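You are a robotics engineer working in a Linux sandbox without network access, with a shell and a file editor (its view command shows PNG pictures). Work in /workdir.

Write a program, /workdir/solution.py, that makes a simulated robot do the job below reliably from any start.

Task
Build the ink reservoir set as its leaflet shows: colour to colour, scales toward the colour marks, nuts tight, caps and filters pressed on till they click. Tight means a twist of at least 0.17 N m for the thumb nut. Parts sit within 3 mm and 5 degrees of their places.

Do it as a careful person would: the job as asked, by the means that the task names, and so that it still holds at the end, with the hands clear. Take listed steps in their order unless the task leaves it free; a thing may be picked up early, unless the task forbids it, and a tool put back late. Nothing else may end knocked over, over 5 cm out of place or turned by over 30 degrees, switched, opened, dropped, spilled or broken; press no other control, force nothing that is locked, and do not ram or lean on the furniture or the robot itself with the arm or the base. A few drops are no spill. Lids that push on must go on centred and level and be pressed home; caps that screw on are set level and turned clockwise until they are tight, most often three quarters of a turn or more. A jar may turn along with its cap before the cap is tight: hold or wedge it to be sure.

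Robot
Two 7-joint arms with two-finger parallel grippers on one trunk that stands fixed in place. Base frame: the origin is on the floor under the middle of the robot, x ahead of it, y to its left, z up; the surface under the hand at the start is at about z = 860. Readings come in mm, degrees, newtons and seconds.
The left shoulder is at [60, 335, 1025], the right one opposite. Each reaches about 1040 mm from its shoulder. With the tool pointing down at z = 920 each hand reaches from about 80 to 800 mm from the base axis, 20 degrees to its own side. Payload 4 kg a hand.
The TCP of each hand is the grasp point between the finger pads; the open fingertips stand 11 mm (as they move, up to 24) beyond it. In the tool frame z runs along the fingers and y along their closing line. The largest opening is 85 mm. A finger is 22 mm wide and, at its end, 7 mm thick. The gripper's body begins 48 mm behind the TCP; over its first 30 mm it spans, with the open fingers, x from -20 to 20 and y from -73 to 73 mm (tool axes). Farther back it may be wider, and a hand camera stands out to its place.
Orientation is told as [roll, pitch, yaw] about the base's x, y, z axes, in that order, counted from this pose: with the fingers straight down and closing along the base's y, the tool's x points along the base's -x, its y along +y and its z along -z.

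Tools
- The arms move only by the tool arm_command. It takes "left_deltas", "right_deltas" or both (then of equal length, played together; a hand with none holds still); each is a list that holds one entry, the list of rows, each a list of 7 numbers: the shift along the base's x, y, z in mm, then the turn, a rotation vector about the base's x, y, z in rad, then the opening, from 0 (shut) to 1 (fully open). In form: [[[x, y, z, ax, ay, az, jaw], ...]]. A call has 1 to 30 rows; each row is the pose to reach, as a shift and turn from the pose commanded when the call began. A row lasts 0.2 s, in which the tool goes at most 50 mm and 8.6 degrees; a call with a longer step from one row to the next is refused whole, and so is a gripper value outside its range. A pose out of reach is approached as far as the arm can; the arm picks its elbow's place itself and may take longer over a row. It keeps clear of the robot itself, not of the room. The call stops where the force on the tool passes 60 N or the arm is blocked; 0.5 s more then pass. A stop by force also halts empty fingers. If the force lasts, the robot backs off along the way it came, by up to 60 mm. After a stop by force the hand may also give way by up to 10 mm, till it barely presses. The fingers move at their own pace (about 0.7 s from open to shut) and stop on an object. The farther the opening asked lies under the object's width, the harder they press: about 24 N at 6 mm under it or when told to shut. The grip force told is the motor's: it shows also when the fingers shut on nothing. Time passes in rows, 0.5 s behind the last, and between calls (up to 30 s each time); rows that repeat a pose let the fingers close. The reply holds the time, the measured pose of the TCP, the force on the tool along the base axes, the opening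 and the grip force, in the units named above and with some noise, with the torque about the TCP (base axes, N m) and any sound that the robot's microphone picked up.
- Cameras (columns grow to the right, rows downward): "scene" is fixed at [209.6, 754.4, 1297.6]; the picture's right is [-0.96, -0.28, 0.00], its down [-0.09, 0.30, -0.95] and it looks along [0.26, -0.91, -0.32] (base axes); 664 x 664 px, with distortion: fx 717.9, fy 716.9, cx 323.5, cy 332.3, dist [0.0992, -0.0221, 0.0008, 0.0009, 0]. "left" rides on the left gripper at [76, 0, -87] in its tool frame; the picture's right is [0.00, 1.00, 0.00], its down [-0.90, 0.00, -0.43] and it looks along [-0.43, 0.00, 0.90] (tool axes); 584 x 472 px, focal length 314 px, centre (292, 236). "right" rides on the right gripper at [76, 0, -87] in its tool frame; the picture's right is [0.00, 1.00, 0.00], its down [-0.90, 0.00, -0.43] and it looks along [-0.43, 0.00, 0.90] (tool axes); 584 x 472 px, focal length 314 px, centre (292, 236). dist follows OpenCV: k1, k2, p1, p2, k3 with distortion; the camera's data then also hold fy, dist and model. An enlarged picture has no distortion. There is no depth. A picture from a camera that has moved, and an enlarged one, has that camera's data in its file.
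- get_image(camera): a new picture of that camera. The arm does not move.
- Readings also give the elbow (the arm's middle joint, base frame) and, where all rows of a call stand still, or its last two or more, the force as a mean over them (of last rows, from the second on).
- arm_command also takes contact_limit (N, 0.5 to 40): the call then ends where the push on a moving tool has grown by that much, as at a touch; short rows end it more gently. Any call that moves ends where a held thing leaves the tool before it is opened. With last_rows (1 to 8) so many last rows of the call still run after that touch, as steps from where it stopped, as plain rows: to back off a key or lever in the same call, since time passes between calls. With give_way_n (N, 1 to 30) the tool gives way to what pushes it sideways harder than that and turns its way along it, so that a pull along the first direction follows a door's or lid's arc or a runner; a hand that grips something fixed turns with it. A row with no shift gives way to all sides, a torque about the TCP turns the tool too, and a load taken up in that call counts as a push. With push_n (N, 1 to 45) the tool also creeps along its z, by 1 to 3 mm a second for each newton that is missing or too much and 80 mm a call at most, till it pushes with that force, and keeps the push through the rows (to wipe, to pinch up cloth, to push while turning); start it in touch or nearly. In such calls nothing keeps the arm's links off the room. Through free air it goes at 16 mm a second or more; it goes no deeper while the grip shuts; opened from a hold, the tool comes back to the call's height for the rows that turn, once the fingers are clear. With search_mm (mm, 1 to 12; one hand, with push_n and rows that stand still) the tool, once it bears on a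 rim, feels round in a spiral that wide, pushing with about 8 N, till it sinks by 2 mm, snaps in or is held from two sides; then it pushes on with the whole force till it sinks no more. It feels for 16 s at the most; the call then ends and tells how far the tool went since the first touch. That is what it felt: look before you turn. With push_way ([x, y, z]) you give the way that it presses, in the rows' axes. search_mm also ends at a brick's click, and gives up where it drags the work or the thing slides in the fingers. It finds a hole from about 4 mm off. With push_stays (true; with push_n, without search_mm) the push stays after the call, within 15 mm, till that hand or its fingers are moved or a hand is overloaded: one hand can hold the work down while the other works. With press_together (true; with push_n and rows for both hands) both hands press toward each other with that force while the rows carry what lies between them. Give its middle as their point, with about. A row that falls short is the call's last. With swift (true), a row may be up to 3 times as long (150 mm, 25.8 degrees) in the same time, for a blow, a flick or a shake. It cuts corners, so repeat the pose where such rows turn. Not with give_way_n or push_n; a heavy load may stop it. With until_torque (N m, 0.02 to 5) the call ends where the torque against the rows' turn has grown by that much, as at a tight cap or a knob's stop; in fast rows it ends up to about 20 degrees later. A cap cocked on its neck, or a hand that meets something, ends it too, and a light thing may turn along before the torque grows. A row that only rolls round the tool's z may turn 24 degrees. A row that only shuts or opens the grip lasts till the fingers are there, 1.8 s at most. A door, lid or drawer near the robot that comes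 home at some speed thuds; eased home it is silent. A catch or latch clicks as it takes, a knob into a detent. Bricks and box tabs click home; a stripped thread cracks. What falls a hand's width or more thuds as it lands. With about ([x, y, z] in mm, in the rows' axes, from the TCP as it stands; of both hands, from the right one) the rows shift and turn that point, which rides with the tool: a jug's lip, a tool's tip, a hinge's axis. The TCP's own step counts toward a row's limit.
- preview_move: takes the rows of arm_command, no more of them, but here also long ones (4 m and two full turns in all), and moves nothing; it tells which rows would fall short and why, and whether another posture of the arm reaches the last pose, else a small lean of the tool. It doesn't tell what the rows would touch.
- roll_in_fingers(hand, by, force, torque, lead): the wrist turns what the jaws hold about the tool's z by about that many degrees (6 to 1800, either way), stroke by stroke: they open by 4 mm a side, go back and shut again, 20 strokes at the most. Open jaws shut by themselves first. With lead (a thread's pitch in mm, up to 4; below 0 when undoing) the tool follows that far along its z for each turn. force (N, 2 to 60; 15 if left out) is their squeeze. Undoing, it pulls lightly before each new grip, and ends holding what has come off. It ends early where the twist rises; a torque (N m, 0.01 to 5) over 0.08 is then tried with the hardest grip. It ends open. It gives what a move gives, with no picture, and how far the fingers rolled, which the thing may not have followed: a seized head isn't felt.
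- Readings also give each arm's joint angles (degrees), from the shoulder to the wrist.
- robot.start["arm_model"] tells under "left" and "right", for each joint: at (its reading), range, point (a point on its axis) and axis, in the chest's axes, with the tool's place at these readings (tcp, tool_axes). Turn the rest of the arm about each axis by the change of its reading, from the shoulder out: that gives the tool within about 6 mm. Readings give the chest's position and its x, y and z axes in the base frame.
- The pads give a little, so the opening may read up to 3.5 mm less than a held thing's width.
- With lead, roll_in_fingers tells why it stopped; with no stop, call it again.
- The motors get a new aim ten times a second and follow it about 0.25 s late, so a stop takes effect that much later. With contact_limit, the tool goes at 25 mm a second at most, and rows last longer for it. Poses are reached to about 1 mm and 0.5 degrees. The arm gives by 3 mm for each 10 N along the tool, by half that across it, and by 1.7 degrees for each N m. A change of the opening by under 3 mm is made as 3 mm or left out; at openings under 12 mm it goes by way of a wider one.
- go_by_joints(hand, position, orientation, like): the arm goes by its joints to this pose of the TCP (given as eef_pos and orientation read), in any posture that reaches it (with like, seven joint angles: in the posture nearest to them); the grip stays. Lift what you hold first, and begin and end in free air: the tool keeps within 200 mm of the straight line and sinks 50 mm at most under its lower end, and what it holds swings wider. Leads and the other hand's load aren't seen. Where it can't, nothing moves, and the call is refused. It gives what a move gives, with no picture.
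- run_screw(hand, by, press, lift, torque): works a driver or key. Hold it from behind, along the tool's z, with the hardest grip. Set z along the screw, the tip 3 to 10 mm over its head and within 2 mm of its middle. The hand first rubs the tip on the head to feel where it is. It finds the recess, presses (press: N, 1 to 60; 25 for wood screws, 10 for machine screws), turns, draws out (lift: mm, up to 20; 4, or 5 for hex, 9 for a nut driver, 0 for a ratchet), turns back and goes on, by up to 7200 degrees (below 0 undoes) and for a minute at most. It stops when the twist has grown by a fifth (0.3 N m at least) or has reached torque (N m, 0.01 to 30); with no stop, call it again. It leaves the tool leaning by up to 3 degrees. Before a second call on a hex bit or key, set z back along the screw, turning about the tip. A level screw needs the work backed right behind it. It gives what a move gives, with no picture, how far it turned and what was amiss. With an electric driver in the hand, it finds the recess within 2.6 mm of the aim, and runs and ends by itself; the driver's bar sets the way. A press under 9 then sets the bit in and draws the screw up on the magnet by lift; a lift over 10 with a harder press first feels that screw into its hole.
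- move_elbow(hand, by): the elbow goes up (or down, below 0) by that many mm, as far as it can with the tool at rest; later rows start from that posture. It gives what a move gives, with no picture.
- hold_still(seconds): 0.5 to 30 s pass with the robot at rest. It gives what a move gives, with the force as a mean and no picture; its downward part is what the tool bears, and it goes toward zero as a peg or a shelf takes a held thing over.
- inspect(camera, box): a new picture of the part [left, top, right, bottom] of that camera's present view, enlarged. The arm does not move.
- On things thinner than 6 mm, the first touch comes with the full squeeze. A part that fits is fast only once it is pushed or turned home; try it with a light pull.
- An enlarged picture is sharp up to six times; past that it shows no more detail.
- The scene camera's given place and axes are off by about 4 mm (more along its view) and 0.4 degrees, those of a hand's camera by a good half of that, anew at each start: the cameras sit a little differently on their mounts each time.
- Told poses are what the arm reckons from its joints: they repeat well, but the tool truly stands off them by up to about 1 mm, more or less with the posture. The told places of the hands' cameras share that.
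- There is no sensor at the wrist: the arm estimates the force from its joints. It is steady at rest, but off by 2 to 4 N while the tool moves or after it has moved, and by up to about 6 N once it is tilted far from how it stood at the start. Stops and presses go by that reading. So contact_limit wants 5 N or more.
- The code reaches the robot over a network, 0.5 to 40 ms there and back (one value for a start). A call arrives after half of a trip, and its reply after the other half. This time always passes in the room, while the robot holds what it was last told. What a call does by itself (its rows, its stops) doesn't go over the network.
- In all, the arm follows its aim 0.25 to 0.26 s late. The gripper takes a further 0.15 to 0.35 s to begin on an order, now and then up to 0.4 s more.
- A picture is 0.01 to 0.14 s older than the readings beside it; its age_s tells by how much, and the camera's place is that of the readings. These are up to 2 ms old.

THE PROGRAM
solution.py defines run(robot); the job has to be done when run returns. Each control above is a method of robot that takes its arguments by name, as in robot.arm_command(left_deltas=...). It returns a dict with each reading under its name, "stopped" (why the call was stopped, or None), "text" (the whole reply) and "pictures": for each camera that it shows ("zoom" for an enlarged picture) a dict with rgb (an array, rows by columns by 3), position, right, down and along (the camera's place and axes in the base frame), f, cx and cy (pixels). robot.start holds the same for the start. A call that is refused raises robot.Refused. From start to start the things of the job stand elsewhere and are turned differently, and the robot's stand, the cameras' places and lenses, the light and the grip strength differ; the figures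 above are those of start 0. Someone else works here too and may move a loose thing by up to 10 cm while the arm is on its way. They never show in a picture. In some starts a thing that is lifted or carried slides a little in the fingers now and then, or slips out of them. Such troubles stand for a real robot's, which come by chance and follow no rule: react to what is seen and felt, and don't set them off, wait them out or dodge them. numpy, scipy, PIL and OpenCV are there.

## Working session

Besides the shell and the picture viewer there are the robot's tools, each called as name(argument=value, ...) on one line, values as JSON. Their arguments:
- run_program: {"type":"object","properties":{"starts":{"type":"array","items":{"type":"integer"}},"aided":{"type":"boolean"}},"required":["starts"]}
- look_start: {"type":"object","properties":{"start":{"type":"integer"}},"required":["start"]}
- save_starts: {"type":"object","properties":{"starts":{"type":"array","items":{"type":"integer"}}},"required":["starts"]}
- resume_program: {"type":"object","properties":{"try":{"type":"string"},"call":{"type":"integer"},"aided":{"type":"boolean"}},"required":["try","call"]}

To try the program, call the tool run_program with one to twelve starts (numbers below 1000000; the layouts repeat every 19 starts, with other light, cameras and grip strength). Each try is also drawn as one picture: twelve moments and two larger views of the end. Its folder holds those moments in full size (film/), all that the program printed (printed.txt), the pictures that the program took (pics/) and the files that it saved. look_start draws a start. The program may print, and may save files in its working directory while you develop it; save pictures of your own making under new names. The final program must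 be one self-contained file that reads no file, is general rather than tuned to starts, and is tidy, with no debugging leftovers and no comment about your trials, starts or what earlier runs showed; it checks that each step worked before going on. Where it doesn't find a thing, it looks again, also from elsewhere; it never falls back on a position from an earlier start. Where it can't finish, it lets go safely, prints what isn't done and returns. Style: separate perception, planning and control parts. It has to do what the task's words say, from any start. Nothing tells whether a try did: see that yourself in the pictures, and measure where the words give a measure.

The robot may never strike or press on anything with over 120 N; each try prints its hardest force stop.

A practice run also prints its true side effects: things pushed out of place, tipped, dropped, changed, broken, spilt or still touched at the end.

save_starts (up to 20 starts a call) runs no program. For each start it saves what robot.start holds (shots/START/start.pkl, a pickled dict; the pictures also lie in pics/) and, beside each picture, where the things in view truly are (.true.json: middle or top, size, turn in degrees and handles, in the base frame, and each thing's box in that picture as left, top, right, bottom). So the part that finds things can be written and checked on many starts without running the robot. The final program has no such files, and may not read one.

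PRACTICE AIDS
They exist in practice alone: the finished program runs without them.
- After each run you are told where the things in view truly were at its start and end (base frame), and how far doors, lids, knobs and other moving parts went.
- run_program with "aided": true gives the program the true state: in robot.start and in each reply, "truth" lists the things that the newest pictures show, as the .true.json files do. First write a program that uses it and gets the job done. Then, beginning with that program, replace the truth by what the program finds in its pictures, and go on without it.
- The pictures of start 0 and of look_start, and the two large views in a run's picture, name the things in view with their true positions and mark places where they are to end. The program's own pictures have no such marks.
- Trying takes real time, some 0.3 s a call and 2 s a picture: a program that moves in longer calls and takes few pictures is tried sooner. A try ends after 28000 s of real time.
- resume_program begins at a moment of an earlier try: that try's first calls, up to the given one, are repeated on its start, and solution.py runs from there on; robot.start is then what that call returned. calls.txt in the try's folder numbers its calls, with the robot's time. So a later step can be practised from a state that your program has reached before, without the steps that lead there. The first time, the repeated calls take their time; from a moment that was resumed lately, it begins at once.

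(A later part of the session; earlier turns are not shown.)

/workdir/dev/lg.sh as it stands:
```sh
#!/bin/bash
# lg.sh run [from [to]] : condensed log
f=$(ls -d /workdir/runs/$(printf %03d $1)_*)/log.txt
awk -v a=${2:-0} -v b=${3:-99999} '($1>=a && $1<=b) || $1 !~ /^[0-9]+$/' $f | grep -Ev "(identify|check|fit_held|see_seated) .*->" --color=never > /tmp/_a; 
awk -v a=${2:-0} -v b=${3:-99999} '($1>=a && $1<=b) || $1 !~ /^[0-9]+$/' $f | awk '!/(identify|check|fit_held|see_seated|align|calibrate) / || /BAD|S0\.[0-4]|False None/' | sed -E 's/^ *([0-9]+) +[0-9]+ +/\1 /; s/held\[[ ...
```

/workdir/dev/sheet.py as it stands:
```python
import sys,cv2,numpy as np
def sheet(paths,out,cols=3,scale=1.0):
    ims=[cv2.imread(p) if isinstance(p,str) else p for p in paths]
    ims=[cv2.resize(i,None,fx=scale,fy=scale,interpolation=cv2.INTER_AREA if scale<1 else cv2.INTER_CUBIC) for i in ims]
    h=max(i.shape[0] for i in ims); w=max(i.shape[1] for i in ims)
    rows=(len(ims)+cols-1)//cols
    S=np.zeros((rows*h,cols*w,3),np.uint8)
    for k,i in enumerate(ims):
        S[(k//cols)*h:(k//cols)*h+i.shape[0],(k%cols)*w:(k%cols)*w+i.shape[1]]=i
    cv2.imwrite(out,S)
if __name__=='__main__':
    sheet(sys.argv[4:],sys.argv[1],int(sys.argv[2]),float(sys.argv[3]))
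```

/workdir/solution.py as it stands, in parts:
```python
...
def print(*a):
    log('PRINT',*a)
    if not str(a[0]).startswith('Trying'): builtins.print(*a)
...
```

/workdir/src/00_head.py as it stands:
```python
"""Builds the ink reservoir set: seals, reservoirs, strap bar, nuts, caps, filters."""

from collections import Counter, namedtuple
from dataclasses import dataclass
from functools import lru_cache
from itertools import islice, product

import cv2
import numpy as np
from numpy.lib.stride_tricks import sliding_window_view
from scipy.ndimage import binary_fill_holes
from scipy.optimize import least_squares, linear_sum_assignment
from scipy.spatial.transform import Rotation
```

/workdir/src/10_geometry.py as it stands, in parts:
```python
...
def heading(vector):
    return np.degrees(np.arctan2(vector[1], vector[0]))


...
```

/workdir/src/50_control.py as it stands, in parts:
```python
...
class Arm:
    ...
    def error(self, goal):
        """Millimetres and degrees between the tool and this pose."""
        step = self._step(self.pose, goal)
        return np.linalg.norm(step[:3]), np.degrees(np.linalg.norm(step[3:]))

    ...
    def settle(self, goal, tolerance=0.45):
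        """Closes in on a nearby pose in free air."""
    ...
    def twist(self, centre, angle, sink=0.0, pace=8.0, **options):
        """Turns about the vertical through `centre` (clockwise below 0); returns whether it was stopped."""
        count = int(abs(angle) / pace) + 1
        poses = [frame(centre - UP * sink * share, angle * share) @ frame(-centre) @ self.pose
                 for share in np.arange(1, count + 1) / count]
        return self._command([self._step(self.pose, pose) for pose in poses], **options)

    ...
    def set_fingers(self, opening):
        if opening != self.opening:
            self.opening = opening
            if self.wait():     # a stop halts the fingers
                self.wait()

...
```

```bash
cd /workdir; dev/lg.sh 21 425 | cut -c1-200 | head -70; tail -2 runs/021_start0/log.txt | cut -c1-400; ls runs/021_start0; sed -n 1,60p dev/lib.py
```

```text
426 lower 985.4 6 -> -0.1 at[605.7,67.1,985.3]^13.7 w24.5 F0.6 T-0.15 
430 > tighten thumb nut
439 lower 984.4 10 -> -0.1 at[607.1,67.6,984.3]^0.2 w31.9 F-3.2 T0.1 
441 twist [606.6,67.6,957.3] 0.4 8 -> None at[607.2,67.1,984.2]^0.2 w23.6 F-1.6 T0.02 (8.1s)
443 twist [606.6,67.6,956.8] -> None at[606.8,66.1,984.3]^0.2 w31.9 F0.3 T0.05 
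448 twist [606.6,67.6,956.8] 0.4 8 -> None at[607.7,67.5,984.3]^0.5 w23.6 F-0.1 T0.03 (7.8s)
450 twist [606.6,67.6,956.4] -> None at[606.2,67,983.6]^0.2 w31.9 F-2.4 T0.1 
455 twist [606.6,67.6,956.4] 0.4 8 -> None at[608.6,67.4,983.2]^0.4 w23.6 F0.4 T-0.12 (8.0s)
457 twist [606.6,67.6,956] -> None at[602.5,69.2,982.7]^0.1 w31.9 F-1.6 T-0.01 
462 twist [606.6,67.6,956] 0.4 8 -> None at[607.7,67.3,983.8]^0.1 w23.6 F-0.4 T-0.16 (8.2s)
464 twist [606.6,67.6,955.6] -> None at[605.9,67.1,983]^0.1 w31.9 F-0.9 T0.16 
469 twist [606.6,67.6,955.6] 0.4 8 -> None at[607.7,67.5,983.3]^0.5 w23.6 F-2 T0.02 (8.5s)
471 twist [606.6,67.6,955.2] -> None at[606,67.1,983.8]^0.4 w31.9 F-2.4 T-0.04 
476 twist [606.6,67.6,955.2] 0.4 8 -> None at[609,67.5,982]^0.1 w23.6 F-0.7 T0.07 (8.3s)
478 twist [606.6,67.6,954.8] -> None at[606.4,69,982.8]^0.4 w31.9 F-2.1 T0.05 
481 twist [606.6,67.6,954.8] 0.4 8 -> None at[607.8,67.4,981.2]^0.3 w23.6 F-0.8 T-0.01 (8.3s)
483 twist [606.6,67.6,954.3] -> None at[607.1,67.3,981.7]^0.1 w31.9 F-2.5 T0.02 
486 twist [606.6,67.6,954.3] 0.4 8 -> None at[608.4,67.4,980.8]^0.4 w23.6 F-1.8 T0.23 (8.3s)
488 twist [606.6,67.6,953.9] -> None at[607.2,68,980.3]^0.1 w31.9 F-3 T0.05 
493 twist [606.6,67.6,953.9] 0.4 8 -> None at[607.4,67.5,981.5]^0.2 w23.6 F-1.5 T-0.14 (9.5s)
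495 twist [606.6,67.6,953.5] -> None at[604.1,69.5,981.4]^0.2 w31.9 F-2.6 T0.16 
500 twist [606.6,67.6,953.5] 0.4 8 -> None at[607.1,67.3,980.5]^0.2 w23.6 F-3.2 T-0.02 (9.2s)
502 twist [606.6,67.6,953.1] -> None at[606.7,67.3,980.7]^0.1 w31.9 F-2.4 T-0.08 
505 twist [606.6,67.6,953.1] 0.4 8 -> None at[607.8,67.7,979.9]^0.2 w23.6 F-0.3 T0.07 (9.0s)
507 twist [606.6,67.6,952.7] -> None at[605.4,66.8,979.5]^0.1 w31.9 F-0.8 T-0.09 
512 twist [606.6,67.6,952.7] 0.4 8 -> None at[607.5,67.2,980.2]^0.3 w23.6 F-0.6 T-0.01 (8.9s)
514 twist [606.6,67.6,952.3] -> None at[607.1,67.9,979.5]^0.2 w31.9 F-1.4 T-0.03 
519 twist [606.6,67.6,952.3] 0.4 8 -> None at[608.2,67.3,979.9]^0.1 w23.6 F1.2 T0.16 (8.9s)
521 twist [606.6,67.6,951.8] -> None at[606.5,67.8,979.1]^0.1 w31.9 F-2.7 T0.11 
522 PRINT Trying again: the left arm refused a move: the rows must be a list of 1 to 30 entries.
522 > advance thumb nut [0,1]
522 > tighten thumb nut
532 lower 979.1 10 -> -0.2 at[607.4,67.9,978.9]^0.5 w31.9 F0.9 T-0.05 
533 PRINT Trying again: the left arm refused a move: the rows must be a list of 1 to 30 entries.
533 > advance thumb nut [0,1]
533 > tighten thumb nut
543 lower 979.2 10 -> -0.8 at[606.8,68.2,978.4]^0.1 w31.9 F-0.7 T0.13 
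544 PRINT Trying again: the left arm refused a move: the rows must be a list of 1 to 30 entries.
544 > advance thumb nut [0,1]
544 > tighten thumb nut
554 lower 979.3 10 -> -0.4 at[607.6,67.6,978.9]^0.2 w31.9 F0.3 T0.01 
556 twist [606.9,67.9,952.2] 0.4 8 -> None at[606.6,67.2,979.5]^0.4 w23.6 F0.7 T-0.02 (8.4s)
558 twist [606.9,67.9,951.7] -> None at[607.1,65.8,979.1]^0.1 w31.9 F-2.2 T0.08 
561 PRINT Trying again: the left arm refused a move: the rows must be a list of 1 to 30 entries.
561 > advance thumb nut [0,1]
561 > tighten thumb nut
569 lower 978.9 10 -> -0.4 at[606.4,67.8,978.5]^0.2 w31.9 F0.8 T-0.05 
570 PRINT Trying again: the left arm refused a move: the rows must be a list of 1 to 30 entries.
570 > advance thumb nut [0,1]
570 > tighten thumb nut
578 lower 979 10 -> -0.3 at[606.3,67.5,978.7]^0.4 w31.9 F-0.5 T0 
579 PRINT Trying again: the left arm refused a move: the rows must be a list of 1 to 30 entries.
579 > advance thumb nut [0,1]
579 > tighten thumb nut
587 lower 979.1 10 -> -0.1 at[606.5,68.1,979]^0.2 w31.9 F-0.2 T0.08 
588 PRINT Trying again: the left arm refused a move: the rows must be a list of 1 to 30 entries.
588 > advance thumb nut [0,1]
588 > tighten thumb nut
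596 lower 979.2 10 -> -0.3 at[607,68,978.9]^0.2 w31.9 F-1.4 T0.08 
598 twist [606.9,68.1,952.1] 0.4 8 -> None at[607.3,67.4,979]^0.4 w24.5 F-0.6 T0.19 (9.0s)
600 twist [606.9,68.1,951.7] -> None at[605.8,70.3,979.2]^0.2 w32.5 F-1.4 T0.06 
604 PRINT Trying again: the left arm refused a move: the rows must be a list of 1 to 30 entries.
604 > advance thumb nut [0,1]
604 > tighten thumb nut
614 lower 978.8 10 -> -0.8 at[606.8,68,978]^0.4 w32.5 F-0.9 T0.03 
615 PRINT Trying again: the left arm refused a move: the rows must be a list of 1 to 30 entries.
615 > advance thumb nut [0,1]
615 > tighten thumb nut
624 lower 978.8 10 -> -0.4 at[606.8,67.8,978.4]^0.3 w32.5 F-1.2 T-0.01 
625 PRINT Trying again: the left arm refused a move: the rows must be a list of 1 to 30 entries.
 835 1047  END real 920 s
 835 1047  JOINTS [('left', [-39.0, 0.0, -55.0, 0.0, -14.0, 0.0, -116.0], [36.0, 54.0, 12.0, 96.0, 35.0, 104.0, 135.0]), ('right', [-60.0, 0.0, -66.0, 0.0, -5.0, 0.0, -132.0], [44.0, 57.0, 3.0, 126.0, 65.0, 108.0, 137.0])]
calls.txt
film
film.png
joints.pkl
log.pkl
log.txt
pics
printed.txt
solution.py
import glob,pickle,sys,numpy as np,cv2
sys.path.insert(0,'/workdir/dev')
from sheet import sheet
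def load(upto='99'):
    src=''.join(open(f).read()+'\n' for f in sorted(glob.glob('/workdir/src/*.py')) if f.split('/')[-1][:2]<=upto)
    open('/tmp/sol_mod.py','w').write(src); sys.path.insert(0,'/tmp'); import sol_mod; return sol_mod
def mkview(S,p,mount=np.eye(4),hand=None):
    cam=np.eye(4); cam[:3,:3]=S.Rotation.from_matrix(np.stack([p['right'],p['down'],p['along']],1)).as_matrix(); cam[:3,3]=p['position']
    return S.View(cv2.GaussianBlur(p['rgb'].astype(np.float32),(0,0),0.7),cam@mount,p['f'],(p['cx']-.5,p['cy']-.5),hand or S.NOTHING)
def draw(S,view,shape,others=None,im=None,col=(0,255,0),spacing=1.):
    if im is None: im=np.clip(view.image[:,:,::-1],0,255).astype(np.uint8).copy()
    _,px,_=view.among(others or S.NOTHING).outline(shape,spacing)
    for u in px: cv2.circle(im,tuple(np.round(u*16).astype(int)),12,col,-1,cv2.LINE_AA,4)
    return im
def recview(S,r):
    tool=r['tool']
    return S.View(r['image'].astype(np.float32)*r['gains'],r['camera'],r['focal'],r['centre'],S.finger_shape(int(round(max(r['width'],0)))).at(tool))
def show(L,idx,cols=4,scale=.5,out='/tmp/a.png'):
    ims=[]
    for i in idx:
        im=L[i]['image'][:,:,::-1].copy(); cv2.putText(im,str(i),(5,40),0,1.3,(0,255,0),3); ims.append(im)
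    sheet(ims,out,cols,scale)
def recs(run):
    L=pickle.load(open(glob.glob('/workdir/runs/%03d_*'%int(run))[0]+'/log.pkl','rb'))
    class R(dict):
        def __missing__(s,k):
            s['image']=cv2.imdecode(s['jpg'],1)[:,:,::-1].copy(); return s['image']
    return [R(r) for r in L]
def recworld(S,r):
    W=S.World(r['carrier']); W.tray=r['tray']; W.bays=r['bays']
    for p,(pose,grip,slot,fast) in zip(W.parts,r['parts']): p.pose,p.grip,p.slot,p.fast=pose,grip and S.Grip(*grip),slot,fast
    return W
def mkbuilder(S,W):
    class A: pass
    B=S.Builder.__new__(S.Builder); B.world=W; B.arms={}; B.attempts=S.Counter(); B.last_seen={}
    for s in S.SIDES:
        a=A(); a.side=s; a.pose=S.tool_pose((360,470*S.SIDES[s],1100),100*S.SIDES[s]); B.arms[s]=a; B.arm=a
    return B
```

```bash
cd /workdir; grep -h "see_seated\|align" runs/021_start0/log.txt | tail -22 | head -14 | cut -c1-170; grep -l roll runs/*/calls.txt; for r in $(grep -l roll runs/*/calls.txt); do d=$(dirname $r); grep -B1 roll $r | cut -c1-150 | head -8; grep -i -m6 "roll\|twist" $d/printed.txt | cut -c1-400; done; sed -n '520,523p' runs/021_start0/calls.txt | cut -c1-200; cat dev/base.py | head -60
```

```text
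 610  820      see_seated thumb nut -> S0.63 [606.9, 68.1, 951.7]^0.0 err[-0.1, 1.1, 0.7] tilt0 #170 
 621  831      see_seated thumb nut -> S0.62 [607.1, 68.2, 951.7]^0.0 err[0.1, 1.2, 0.8] tilt0 #171 
 631  841      see_seated thumb nut -> S0.64 [606.9, 68.1, 951.7]^0.0 err[-0.1, 1.1, 0.8] tilt0 #172 
 642  852      see_seated thumb nut -> S0.62 [607.0, 68.1, 951.7]^0.0 err[0.0, 1.1, 0.7] tilt0 #173 
 651  861      see_seated thumb nut -> S0.62 [606.6, 68.2, 951.8]^0.0 err[-0.4, 1.2, 0.8] tilt0 #174 
 662  872      see_seated thumb nut -> S0.63 [606.9, 68.2, 951.7]^0.0 err[-0.1, 1.2, 0.8] tilt0 #175 
 673  883      see_seated thumb nut -> S0.63 [606.8, 68.2, 951.8]^0.0 err[-0.2, 1.2, 0.8] tilt0 #176 
 684  894      see_seated thumb nut -> S0.62 [607.0, 68.2, 951.8]^0.0 err[0.0, 1.2, 0.9] tilt0 #177 
 693  903      see_seated thumb nut -> S0.61 [607.1, 68.1, 951.9]^0.0 err[0.1, 1.1, 0.9] tilt0 #178 
 704  914      see_seated thumb nut -> S0.61 [606.9, 68.3, 951.9]^0.0 err[-0.1, 1.2, 1.0] tilt0 #179 
 713  923      see_seated thumb nut -> S0.63 [606.9, 68.1, 951.9]^0.0 err[-0.1, 1.1, 1.0] tilt0 #180 
 724  934      see_seated thumb nut -> S0.62 [607.0, 68.1, 951.9]^0.0 err[-0.0, 1.1, 1.0] tilt0 #181 
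 735  944      see_seated thumb nut -> S0.63 [606.9, 67.9, 951.9]^0.0 err[-0.1, 0.9, 0.9] tilt0 #182 
 746  955      see_seated thumb nut -> S0.61 [607.0, 68.2, 951.9]^0.0 err[-1.0, 1.2, 0.9] tilt0 #183 
runs/012_start0/calls.txt
runs/013_start0/calls.txt
runs/014_start0/calls.txt
210 265.1 s arm_command
211 324.5 s roll_in_fingers
212 324.6 s get_image
213 387.0 s roll_in_fingers
214 387.1 s get_image
215 406.1 s roll_in_fingers
roll r 324.5 [607.6, 66.1, 982.2] [0.7, -0.4, -179.6] F [0.6, -1.7, 0.7] Tz 0.02 w 36.0 0.1 ['fingers rolled: 720.0', 'strokes: 6']
roll r 387.0 [608.2, 66.6, 980.1] [0.1, 1.4, 60.5] F [-0.9, 0.2, -0.8] Tz -0.05 w 36.0 0.1 ['fingers rolled: 840.0', 'strokes: 6']
roll r 406.1 [608.4, 67.5, 979.5] [0.1, 1.4, 60.4] F [0.5, -0.5, 0.1] Tz -0.14 w 36.0 0.0 ['fingers rolled: 180.0', 'strokes: 2']
210 265.1 s arm_command
211 324.5 s roll_in_fingers
212 324.6 s get_image
213 387.0 s roll_in_fingers
214 387.1 s get_image
215 406.1 s roll_in_fingers
--
249 442.0 s arm_command
roll l 501.7 [608.7, 67.2, 977.9] [-0.2, 0.3, 29.3] F [-0.9, 1.2, -1.1] Tz 0.05 w 36.3 0.0 ['fingers rolled: 589.0', 'strokes: 6', 'stopped: the twist at the wrist rose to the torque asked for']
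fingers rolled: 589.0
stopped: the twist at the wrist rose to the torque asked for
roll l 577.8 [608.6, 66.6, 977.1] [0.1, 0.2, 91.7] F [-2.1, -0.2, -0.9] Tz 0.01 w 37.2 0.1 ['fingers rolled: 479.0', 'strokes: 8']
fingers rolled: 479.0
210 265.1 s arm_command
211 324.5 s roll_in_fingers
212 324.6 s get_image
213 387.0 s roll_in_fingers
214 387.1 s get_image
215 406.1 s roll_in_fingers
--
249 442.0 s arm_command
520 713.2 s arm_command
521 717.7 s arm_command
522 718.8 s arm_command
523 720.3 s arm_command
import numpy as np, cv2, pickle
from scipy.spatial.transform import Rotation as Rot
R0=np.diag([-1.,1,-1])
def ori(rpy): return Rot.from_euler('xyz',rpy,degrees=True).as_matrix()@R0
def tool(yaw,tilt=0.):
    # tilt>0: the fingers lean toward the camera's side (tool +x)
    return Rot.from_euler('z',yaw,degrees=True).as_matrix()@R0@Rot.from_euler('y',tilt,degrees=True).as_matrix()
class Dev:
    def __init__(s,robot):
        s.robot=robot; s.r=robot.start; s.jaw={'left':1.,'right':1.}; s.log=[]
        s.cmd={h:[s.pos(h),s.rot(h)] for h in s.jaw}
    def pos(s,h): return np.array(s.r[h+'_eef_pos'])
    def rot(s,h): return ori(s.r[h+'_orientation'])
    def show(s,h,tag=''):
        r=s.r
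        extra=[l for l in r['text'].split('\n') if not l.startswith(('left_','right_','chest','time_s','left joints','right joints'))]
        if (tag or extra) and not getattr(s,'quiet',0): print(tag,h[0],r['time_s'],r[h+'_eef_pos'],r[h+'_orientation'],'F',r[h+'_wrist_force'],'Tz',r[h+'_ft_torque'][2],'w',r[h+'_grip_width'],r[h+'_grip_force'],str(extra or '').split('; the commanded')[0].replace('the force on the tool changed by as much as was asked','contact'))
    def rows(s,h,rows,tag='',**k):
        s.r=s.robot.arm_command(**{h+'_deltas':[np.array(rows,float).tolist()]},**k); s.jaw[h]=rows[-1][6]; s.show(h,tag)
        s.cmd[h]=[s.cmd[h][0]+np.array(rows[-1][:3]),Rot.from_rotvec(np.array(rows[-1][3:6],float)).as_matrix()@s.cmd[h][1]]
        if s.r['stopped'] or 'push_n' in k or 'out of reach' in s.r['text']: s.cmd[h]=[s.pos(h),s.rot(h)]
        return s.r
    def shift(s,h,d,rv=(0,0,0),jaw=None,n=None,tag='',**k):
        d=np.array(d,float); rv=np.array(rv,float); jaw=s.jaw[h] if jaw is None else jaw
        n=n or int(max(np.linalg.norm(d)/40,np.degrees(np.linalg.norm(rv))/8))+1
        return s.rows(h,[[*(d*i/n),*(rv*i/n),jaw] for i in range(1,n+1)],tag,**k)
    def move(s,h,p,R=None,jaw=None,fine=0,tag='',**k):
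        for i in range(fine+1):
            rv=Rot.from_matrix(R@s.cmd[h][1].T).as_rotvec() if R is not None else np.zeros(3)
            s.shift(h,np.array(p)-s.cmd[h][0],rv,jaw,tag=tag,**k)
    def go(s,h,p,R=None,jaw=None,tag=''):
        s.move(h,p,R,jaw)
        for i in range(2):
            e=np.array(p)-s.pos(h); rv=Rot.from_matrix(R@s.rot(h).T).as_rotvec()
            if np.linalg.norm(e)<.7 and np.linalg.norm(rv)<.007: break
            s.shift(h,e,rv)
        s.cmd[h]=[np.array(p,float),R]; s.show(h,tag)
    def grip(s,h,jaw,tag=''): return s.rows(h,[[0,0,0,0,0,0,jaw]],tag)
    def truth(s,name,near):
        t=s.robot.get_image(camera='scene')['truth']
        t=[x for x in t if name in x['name'] and np.linalg.norm(np.array(x['centre'][:2])-near[:2])<30]
        print('   truth',[(x['name'],x['centre'],x['yaw'],x['tilt'],x['foot_top_z']) for x in t]); return t
    def zoom(s,cam,X,half=60):
        if cam=='scene':
            u=proj(s.robot.start['pictures']['scene'],X); return s.pic(cam,[u[0]-half,u[1]-half,u[0]+half,u[1]+half])
        R=s.rot(cam); A=R@np.array([[0,1,0],[-.903,0,-.43],[-.43,0,.903]]).T
        u=proj(dict(position=s.pos(cam)+R@[76,0,-87],right=A[:,0],down=A[:,1],along=A[:,2],f=314.1,cx=292,cy=236),X)
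        hw=np.array([half*584/472,half]); u=np.clip(u,hw,[584,472]-hw)
        return s.pic(cam,[*(u-hw),*(u+hw)])
    def pic(s,cam,box=None):
        r=s.robot.get_image(camera=cam) if box is None else s.robot.inspect(camera=cam,box=[int(round(b)) for b in box])
        p=list(r['pictures'].values())[0]
        s.log.append(dict(cam=cam,box=box,pic=p,r={k:v for k,v in s.r.items() if k!='pictures'}))
        s.last=p
        return p
    def save(s): pickle.dump(s.log,open('log.pkl','wb'))
def proj(p,X):
    d=np.asarray(X,float)-p['position']; z=d@p['along']
    return np.stack([p['cx']+p['f']*(d@p['right'])/z,p['cy']+p['f']*(d@p['down'])/z],-1)
```

```bash
cd /workdir; cat > dev/e10.py <<'EOF'
def run(robot):
    import time
    a=Arm(robot,'left'); a.opening=32
    def T(r): return r['left_ft_torque'][2]
    def still(n=1,s=1.0):
        return [T(robot.hold_still(seconds=s)) for _ in range(n)]
    def truth():
        t=robot.get_image(camera='left')['truth']
        return [(x['centre'],x['yaw']) for x in t if 'nut' in x['name'] and abs(x['centre'][1]-67)<10]
    r=robot.hold_still(seconds=2); print(r['text'][:900])
    print('free 0.5',still(8,.5)); print('free 3',still(6,3)); print(truth())
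    c=np.array([606.8,67.6,951.]); start=a.pose
    for k in range(3):
        a.set_fingers(0.); print('shut',still(4),a.width,a.grip_force)
        for i in range(5):
            t=time.time()
            a.twist(c,-30,0,4); print(k,i,a.pose[:3,3].round(1),still(5),truth(),'%.1f'%(time.time()-t))
        a.set_fingers(40); print('open',still(5))
        a.twist(c,150); print(a.pose[:3,3].round(1),a.joints); a.settle(start); print('back',still(5),truth())
EOF
cat src/00_head.py src/10_geometry.py src/20_kit.py src/25_world.py src/30_vision.py src/40_planning.py src/50_control.py dev/e10.py > solution.py
```

```text
(no output)
```

resume_program(try="021_start0", call=521, aided=true)

```text
start 0: the program ran to its end; ended at 990 s after 181 calls; force stops 0; side effects: none; picture: runs/022_start0/film.png
truly, at the start (base frame, mm): port seal middle [402.0, 18.0, 865.0], turned -92.0 degrees; black reservoir middle [633.0, 133.0, 910.0], turned 165.0 degrees; port seal middle [411.0, -75.0, 868.0], turned -106.0 degrees; blue reservoir middle [459.0, 139.0, 910.0], turned 26.0 degrees; port seal middle [532.0, -47.0, 871.0], turned -104.0 degrees; pink reservoir middle [616.0, 215.0, 910.0], turned -88.0 degrees; port seal middle [505.0, -266.0, 871.0], turned -104.0 degrees; yellow reservoir middle [536.0, 199.0, 910.0], turned 31.0 degrees; strap bar middle [461.0, -50.0, 878.0], turned -90.0 degrees; thumb nut middle [690.0, -313.0, 867.0], turned -104.0 degrees; thumb nut middle [688.0, -263.0, 867.0], turned -62.0 degrees; black filler cap middle [637.0, -291.0, 873.0], turned 162.0 degrees; blue filler cap middle [508.0, -181.0, 873.0], turned -35.0 degrees; pink filler cap middle [572.0, -299.0, 873.0], turned 170.0 degrees; yellow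 filler cap middle [442.0, -320.0, 873.0], turned -103.0 degrees; black vent filter middle [411.0, -182.0, 870.0], turned -23.0 degrees
truly, at the end (base frame, mm): black reservoir middle [603.0, 26.0, 915.0], turned -90.0 degrees; blue reservoir middle [603.0, -24.0, 915.0], turned -90.0 degrees; pink reservoir middle [604.0, -74.0, 915.0], turned -90.0 degrees; yellow reservoir middle [604.0, -124.0, 915.0], turned -90.0 degrees; strap bar middle [608.0, -50.0, 947.0], turned -90.0 degrees; thumb nut middle [607.0, 67.0, 958.0], turned -111.0 degrees; black filler cap middle [637.0, -291.0, 873.0], turned 162.0 degrees; blue filler cap middle [508.0, -181.0, 873.0], turned -35.0 degrees; pink filler cap middle [572.0, -299.0, 873.0], turned 170.0 degrees; yellow filler cap middle [442.0, -320.0, 873.0], turned -103.0 degrees; black vent filter middle [411.0, -182.0, 870.0], turned -23.0 degrees; pink vent filter middle [520.0, -105.0, 876.0], turned -138.0 degrees; yellow vent filter middle [620.0, -237.0, 876.0], turned -51.0 degrees; reservoir holder middle [603.0, -49.0, 915.0], turned -90.0 degrees; brown job board middle [546.0, -50.0, 867.0], turned -90.0 degrees; folded teal t-shirt middle [561.0, -494.0, 891.0], turned -89.0 degrees
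rist_force: [0.7, -1.3, 0.1]
right_mean force: [0.63, -1.28, 0.17]
right_ft_torque: [0.03, 0.09, -0.1]
right_grip_width: 32.5
right_grip_force: 0.0
right_joint angles: [-60.1, 22.5, -50.6, 80.5, 17.6, 85.0, 80.4]
right_elbow: [130.9, -469.9, 1415.0]
chest position: [0.1, 0.1, 1024.9]
chest axes: [[1.0, 0.0, 0.0], [0.0, 1.0, 0.0], [0.0, 0.0, 1.0]]
free 0.5 [0.12, 0.14, 0.13, 0.14, 0.12, 0.13, 0.14, 0.13]
free 3 [0.15, 0.12, 0.13, 0.13, 0.14, 0.13]
[([607.0, 67.0, 959.0], 120.0)]
shut [0.05, 0.05, 0.05, 0.04] 23.6 23.9
0 0 [606.5  68.2 979. ] [0.04, 0.04, 0.05, 0.03, 0.04] [([607.0, 67.0, 959.0], 90.0)] 12.5
0 1 [607.1  68.7 978.8] [0.18, 0.18, 0.19, 0.2, 0.18] [([607.0, 67.0, 959.0], 60.0)] 13.0
0 2 [607.9  68.7 978.8] [0.18, 0.18, 0.16, 0.18, 0.18] [([607.0, 67.0, 959.0], 30.0)] 15.7
0 3 [608.3  68.  978.6] [-0.18, -0.22, -0.19, -0.19, -0.2] [([607.0, 67.0, 959.0], 0.0)] 16.4
0 4 [608.2  67.2 978.8] [0.09, 0.08, 0.1, 0.06, 0.1] [([607.0, 67.0, 959.0], -30.0)] 15.3
open [0.04, 0.03, 0.03, 0.03, 0.04]
[607.1  68.1 979.9] [23.3, 44.2, -5.0, 52.7, 3.4, 82.7, -12.3]
back [-0.01, -0.01, -0.03, 0.0, -0.01] [([607.0, 67.0, 958.0], -30.0)]
shut [-0.09, -0.08, -0.08, -0.09] 23.6 23.8
1 0 [607.   68.1 977.9] [-0.02, -0.05, -0.03, -0.02, -0.01] [([608.0, 66.0, 959.0], -60.0)] 15.1
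1 1 [607.2  68.3 978.2] [0.1, 0.13, 0.13, 0.09, 0.1] [([607.0, 66.0, 959.0], -90.0)] 13.9
1 2 [607.7  67.6 978.3] [-0.04, -0.05, -0.05, -0.06, -0.06] [([607.0, 66.0, 959.0], -108.0)] 14.8
1 3 [607.1  67.2 979.1] [0.23, 0.18, 0.18, 0.18, 0.18] [([607.0, 67.0, 958.0], -109.0)] 13.3
1 4 [607.3  67.1 979.1] [0.36, 0.3, 0.33, 0.32, 0.31] [([607.0, 67.0, 958.0], -109.0)] 14.8
open [0.26, 0.28, 0.28, 0.27, 0.28]
[606.6  67.7 978.7] [23.8, 44.6, -3.9, 52.2, 2.5, 83.3, -11.6]
back [0.04, 0.04, 0.03, 0.04, 0.04] [([607.0, 67.0, 958.0], -109.0)]
shut [0.01, -0.03, 0.03, -0.02] 24.5 24.3
2 0 [606.6  68.2 978.4] [0.13, 0.16, 0.11, 0.13, 0.11] [([607.0, 67.0, 958.0], -110.0)] 14.6
2 1 [607.1  68.4 978.5] [0.04, 0.06, 0.02, 0.0, 0.01] [([607.0, 67.0, 958.0], -110.0)] 12.1
2 2 [608.   68.6 978.7] [0.19, 0.17, 0.17, 0.16, 0.13] [([608.0, 67.0, 958.0], -110.0)] 12.8
2 3 [607.9  67.5 978.6] [0.16, 0.15, 0.14, 0.13, 0.14] [([608.0, 67.0, 958.0], -111.0)] 12.9
2 4 [608.2  67.3 978.7] [0.33, 0.28, 0.27, 0.24, 0.25] [([607.0, 67.0, 958.0], -111.0)] 12.3
open [0.2, 0.19, 0.18, 0.19, 0.2]
[606.   67.4 979.2] [23.6, 44.4, -4.5, 52.5, 3.0, 83.1, -11.8]
back [0.0, 0.0, 0.0, 0.0, -0.01] [([607.0, 67.0, 958.0], -111.0)]
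```

```bash
cd /workdir; cat > dev/e10.py <<'EOF'
def run(robot):
    import time
    a=Arm(robot,'left'); a.opening=32
    def truth():
        t=robot.get_image(camera='left')['truth']
        return [(x['centre'],x['yaw']) for x in t if 'nut' in x['name'] and abs(x['centre'][1]-67)<10][0][1]
    c=np.array([606.8,67.6,951.]); start=a.pose
    def stroke(lim,pace,shut,way=-1):
        a.set_fingers(0. if shut else 40); y=heading(a.pose[:3,0]); t=time.time()
        s=a.twist(c,way*150,0,pace,until_torque=lim); ang=(way*(heading(a.pose[:3,0])-y)+20)%360-20; p=a.pose[:3,3]; w=a.width
        t=time.time()-t
        a.set_fingers(40); a.twist(c,-way*ang,0,pace); e=a.error(start)[0]; a.settle(start)
        return '%s%.0f(%.1f %.1f w%.1f %.0fs)'%('*' if s else '',ang,np.hypot(*(p-c)[:2]),e,w,t)
    for lim in (.1,.15,.2): print('air',lim,[stroke(lim,8,0) for _ in range(5)])
    for lim in (.2,.2,.2): print('nut',lim,stroke(lim,8,1),truth())
    for lim in (.15,.2,.25,.3,.35,.45): print('tight',lim,[stroke(lim,8,1) for _ in range(4)],truth())
EOF
cat src/00_head.py src/10_geometry.py src/20_kit.py src/25_world.py src/30_vision.py src/40_planning.py src/50_control.py dev/e10.py > solution.py
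```

```text
(no output)
```

resume_program(try="021_start0", call=521, aided=true)

```text
start 0: the program ran to its end; ended at 1116 s after 243 calls; force stops 0; side effects: none; picture: runs/023_start0/film.png
truly, at the start (base frame, mm): port seal middle [402.0, 18.0, 865.0], turned -92.0 degrees; black reservoir middle [633.0, 133.0, 910.0], turned 165.0 degrees; port seal middle [411.0, -75.0, 868.0], turned -106.0 degrees; blue reservoir middle [459.0, 139.0, 910.0], turned 26.0 degrees; port seal middle [532.0, -47.0, 871.0], turned -104.0 degrees; pink reservoir middle [616.0, 215.0, 910.0], turned -88.0 degrees; port seal middle [505.0, -266.0, 871.0], turned -104.0 degrees; yellow reservoir middle [536.0, 199.0, 910.0], turned 31.0 degrees; strap bar middle [461.0, -50.0, 878.0], turned -90.0 degrees; thumb nut middle [690.0, -313.0, 867.0], turned -104.0 degrees; thumb nut middle [688.0, -263.0, 867.0], turned -62.0 degrees; black filler cap middle [637.0, -291.0, 873.0], turned 162.0 degrees; blue filler cap middle [508.0, -181.0, 873.0], turned -35.0 degrees; pink filler cap middle [572.0, -299.0, 873.0], turned 170.0 degrees; yellow filler cap middle [442.0, -320.0, 873.0], turned -103.0 degrees; black vent filter middle [411.0, -182.0, 870.0], turned -23.0 degrees
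truly, at the end (base frame, mm): black reservoir middle [603.0, 26.0, 915.0], turned -90.0 degrees; blue reservoir middle [604.0, -24.0, 915.0], turned -90.0 degrees; pink reservoir middle [604.0, -74.0, 915.0], turned -90.0 degrees; yellow reservoir middle [604.0, -124.0, 915.0], turned -90.0 degrees; strap bar middle [608.0, -50.0, 947.0], turned -90.0 degrees; thumb nut middle [607.0, 67.0, 958.0], turned -114.0 degrees; black filler cap middle [637.0, -291.0, 873.0], turned 162.0 degrees; blue filler cap middle [508.0, -181.0, 873.0], turned -35.0 degrees; pink filler cap middle [572.0, -299.0, 873.0], turned 170.0 degrees; yellow filler cap middle [442.0, -320.0, 873.0], turned -103.0 degrees; black vent filter middle [411.0, -182.0, 870.0], turned -23.0 degrees; pink vent filter middle [520.0, -105.0, 876.0], turned -138.0 degrees; yellow vent filter middle [620.0, -237.0, 876.0], turned -51.0 degrees; reservoir holder middle [603.0, -49.0, 915.0], turned -90.0 degrees; brown job board middle [546.0, -50.0, 867.0], turned -90.0 degrees; folded teal t-shirt middle [561.0, -494.0, 891.0], turned -89.0 degrees
air 0.1 ['150(0.3 0.8 w40.0 2s)', '150(1.0 0.5 w40.0 2s)', '*18(0.9 0.4 w40.0 1s)', '150(1.2 2.4 w40.0 2s)', '*5(0.6 0.3 w40.0 0s)']
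air 0.15 ['150(0.4 1.2 w40.0 2s)', '*49(0.3 0.7 w40.0 1s)', '150(1.1 1.8 w40.0 2s)', '150(1.1 1.3 w40.0 2s)', '150(1.1 1.5 w40.0 2s)']
air 0.2 ['150(1.4 1.8 w40.0 2s)', '*4(0.8 1.0 w40.0 0s)', '150(1.3 1.7 w40.0 2s)', '150(1.4 2.9 w40.0 2s)', '150(0.6 1.0 w40.0 2s)']
nut 0.2 150(0.5 1.7 w23.6 10s) -30.0
nut 0.2 *66(0.6 1.1 w23.6 5s) -96.0
nut 0.2 *21(1.2 0.8 w23.9 2s) -108.0
tight 0.15 ['*1(0.6 0.3 w24.5 1s)', '*13(0.7 0.8 w23.9 2s)', '*6(0.3 0.1 w23.6 2s)', '*38(0.6 0.9 w23.6 3s)'] -101.0
tight 0.2 ['*52(0.7 0.4 w23.9 4s)', '*12(0.4 0.4 w23.6 2s)', '*83(0.4 1.1 w23.9 5s)', '*10(0.6 0.7 w23.9 1s)'] -108.0
tight 0.25 ['*83(0.9 0.8 w23.9 6s)', '*50(1.4 1.2 w23.6 5s)', '*21(0.2 0.4 w23.6 2s)', '*23(0.1 0.4 w23.9 2s)'] -109.0
tight 0.3 ['*22(0.0 0.5 w23.9 2s)', '*53(0.9 0.6 w23.9 5s)', '150(0.6 0.8 w24.5 7s)', '*28(0.9 0.7 w23.9 2s)'] -111.0
tight 0.35 ['*32(1.2 1.0 w24.5 2s)', '*22(0.1 0.5 w23.6 3s)', '*23(0.7 0.7 w23.6 2s)', '*24(0.5 0.3 w23.6 2s)'] -111.0
tight 0.45 ['150(1.1 1.9 w23.9 6s)', '150(0.7 0.5 w23.9 9s)', '150(0.4 1.9 w23.9 9s)', '150(0.7 1.1 w23.9 6s)'] -114.0
```

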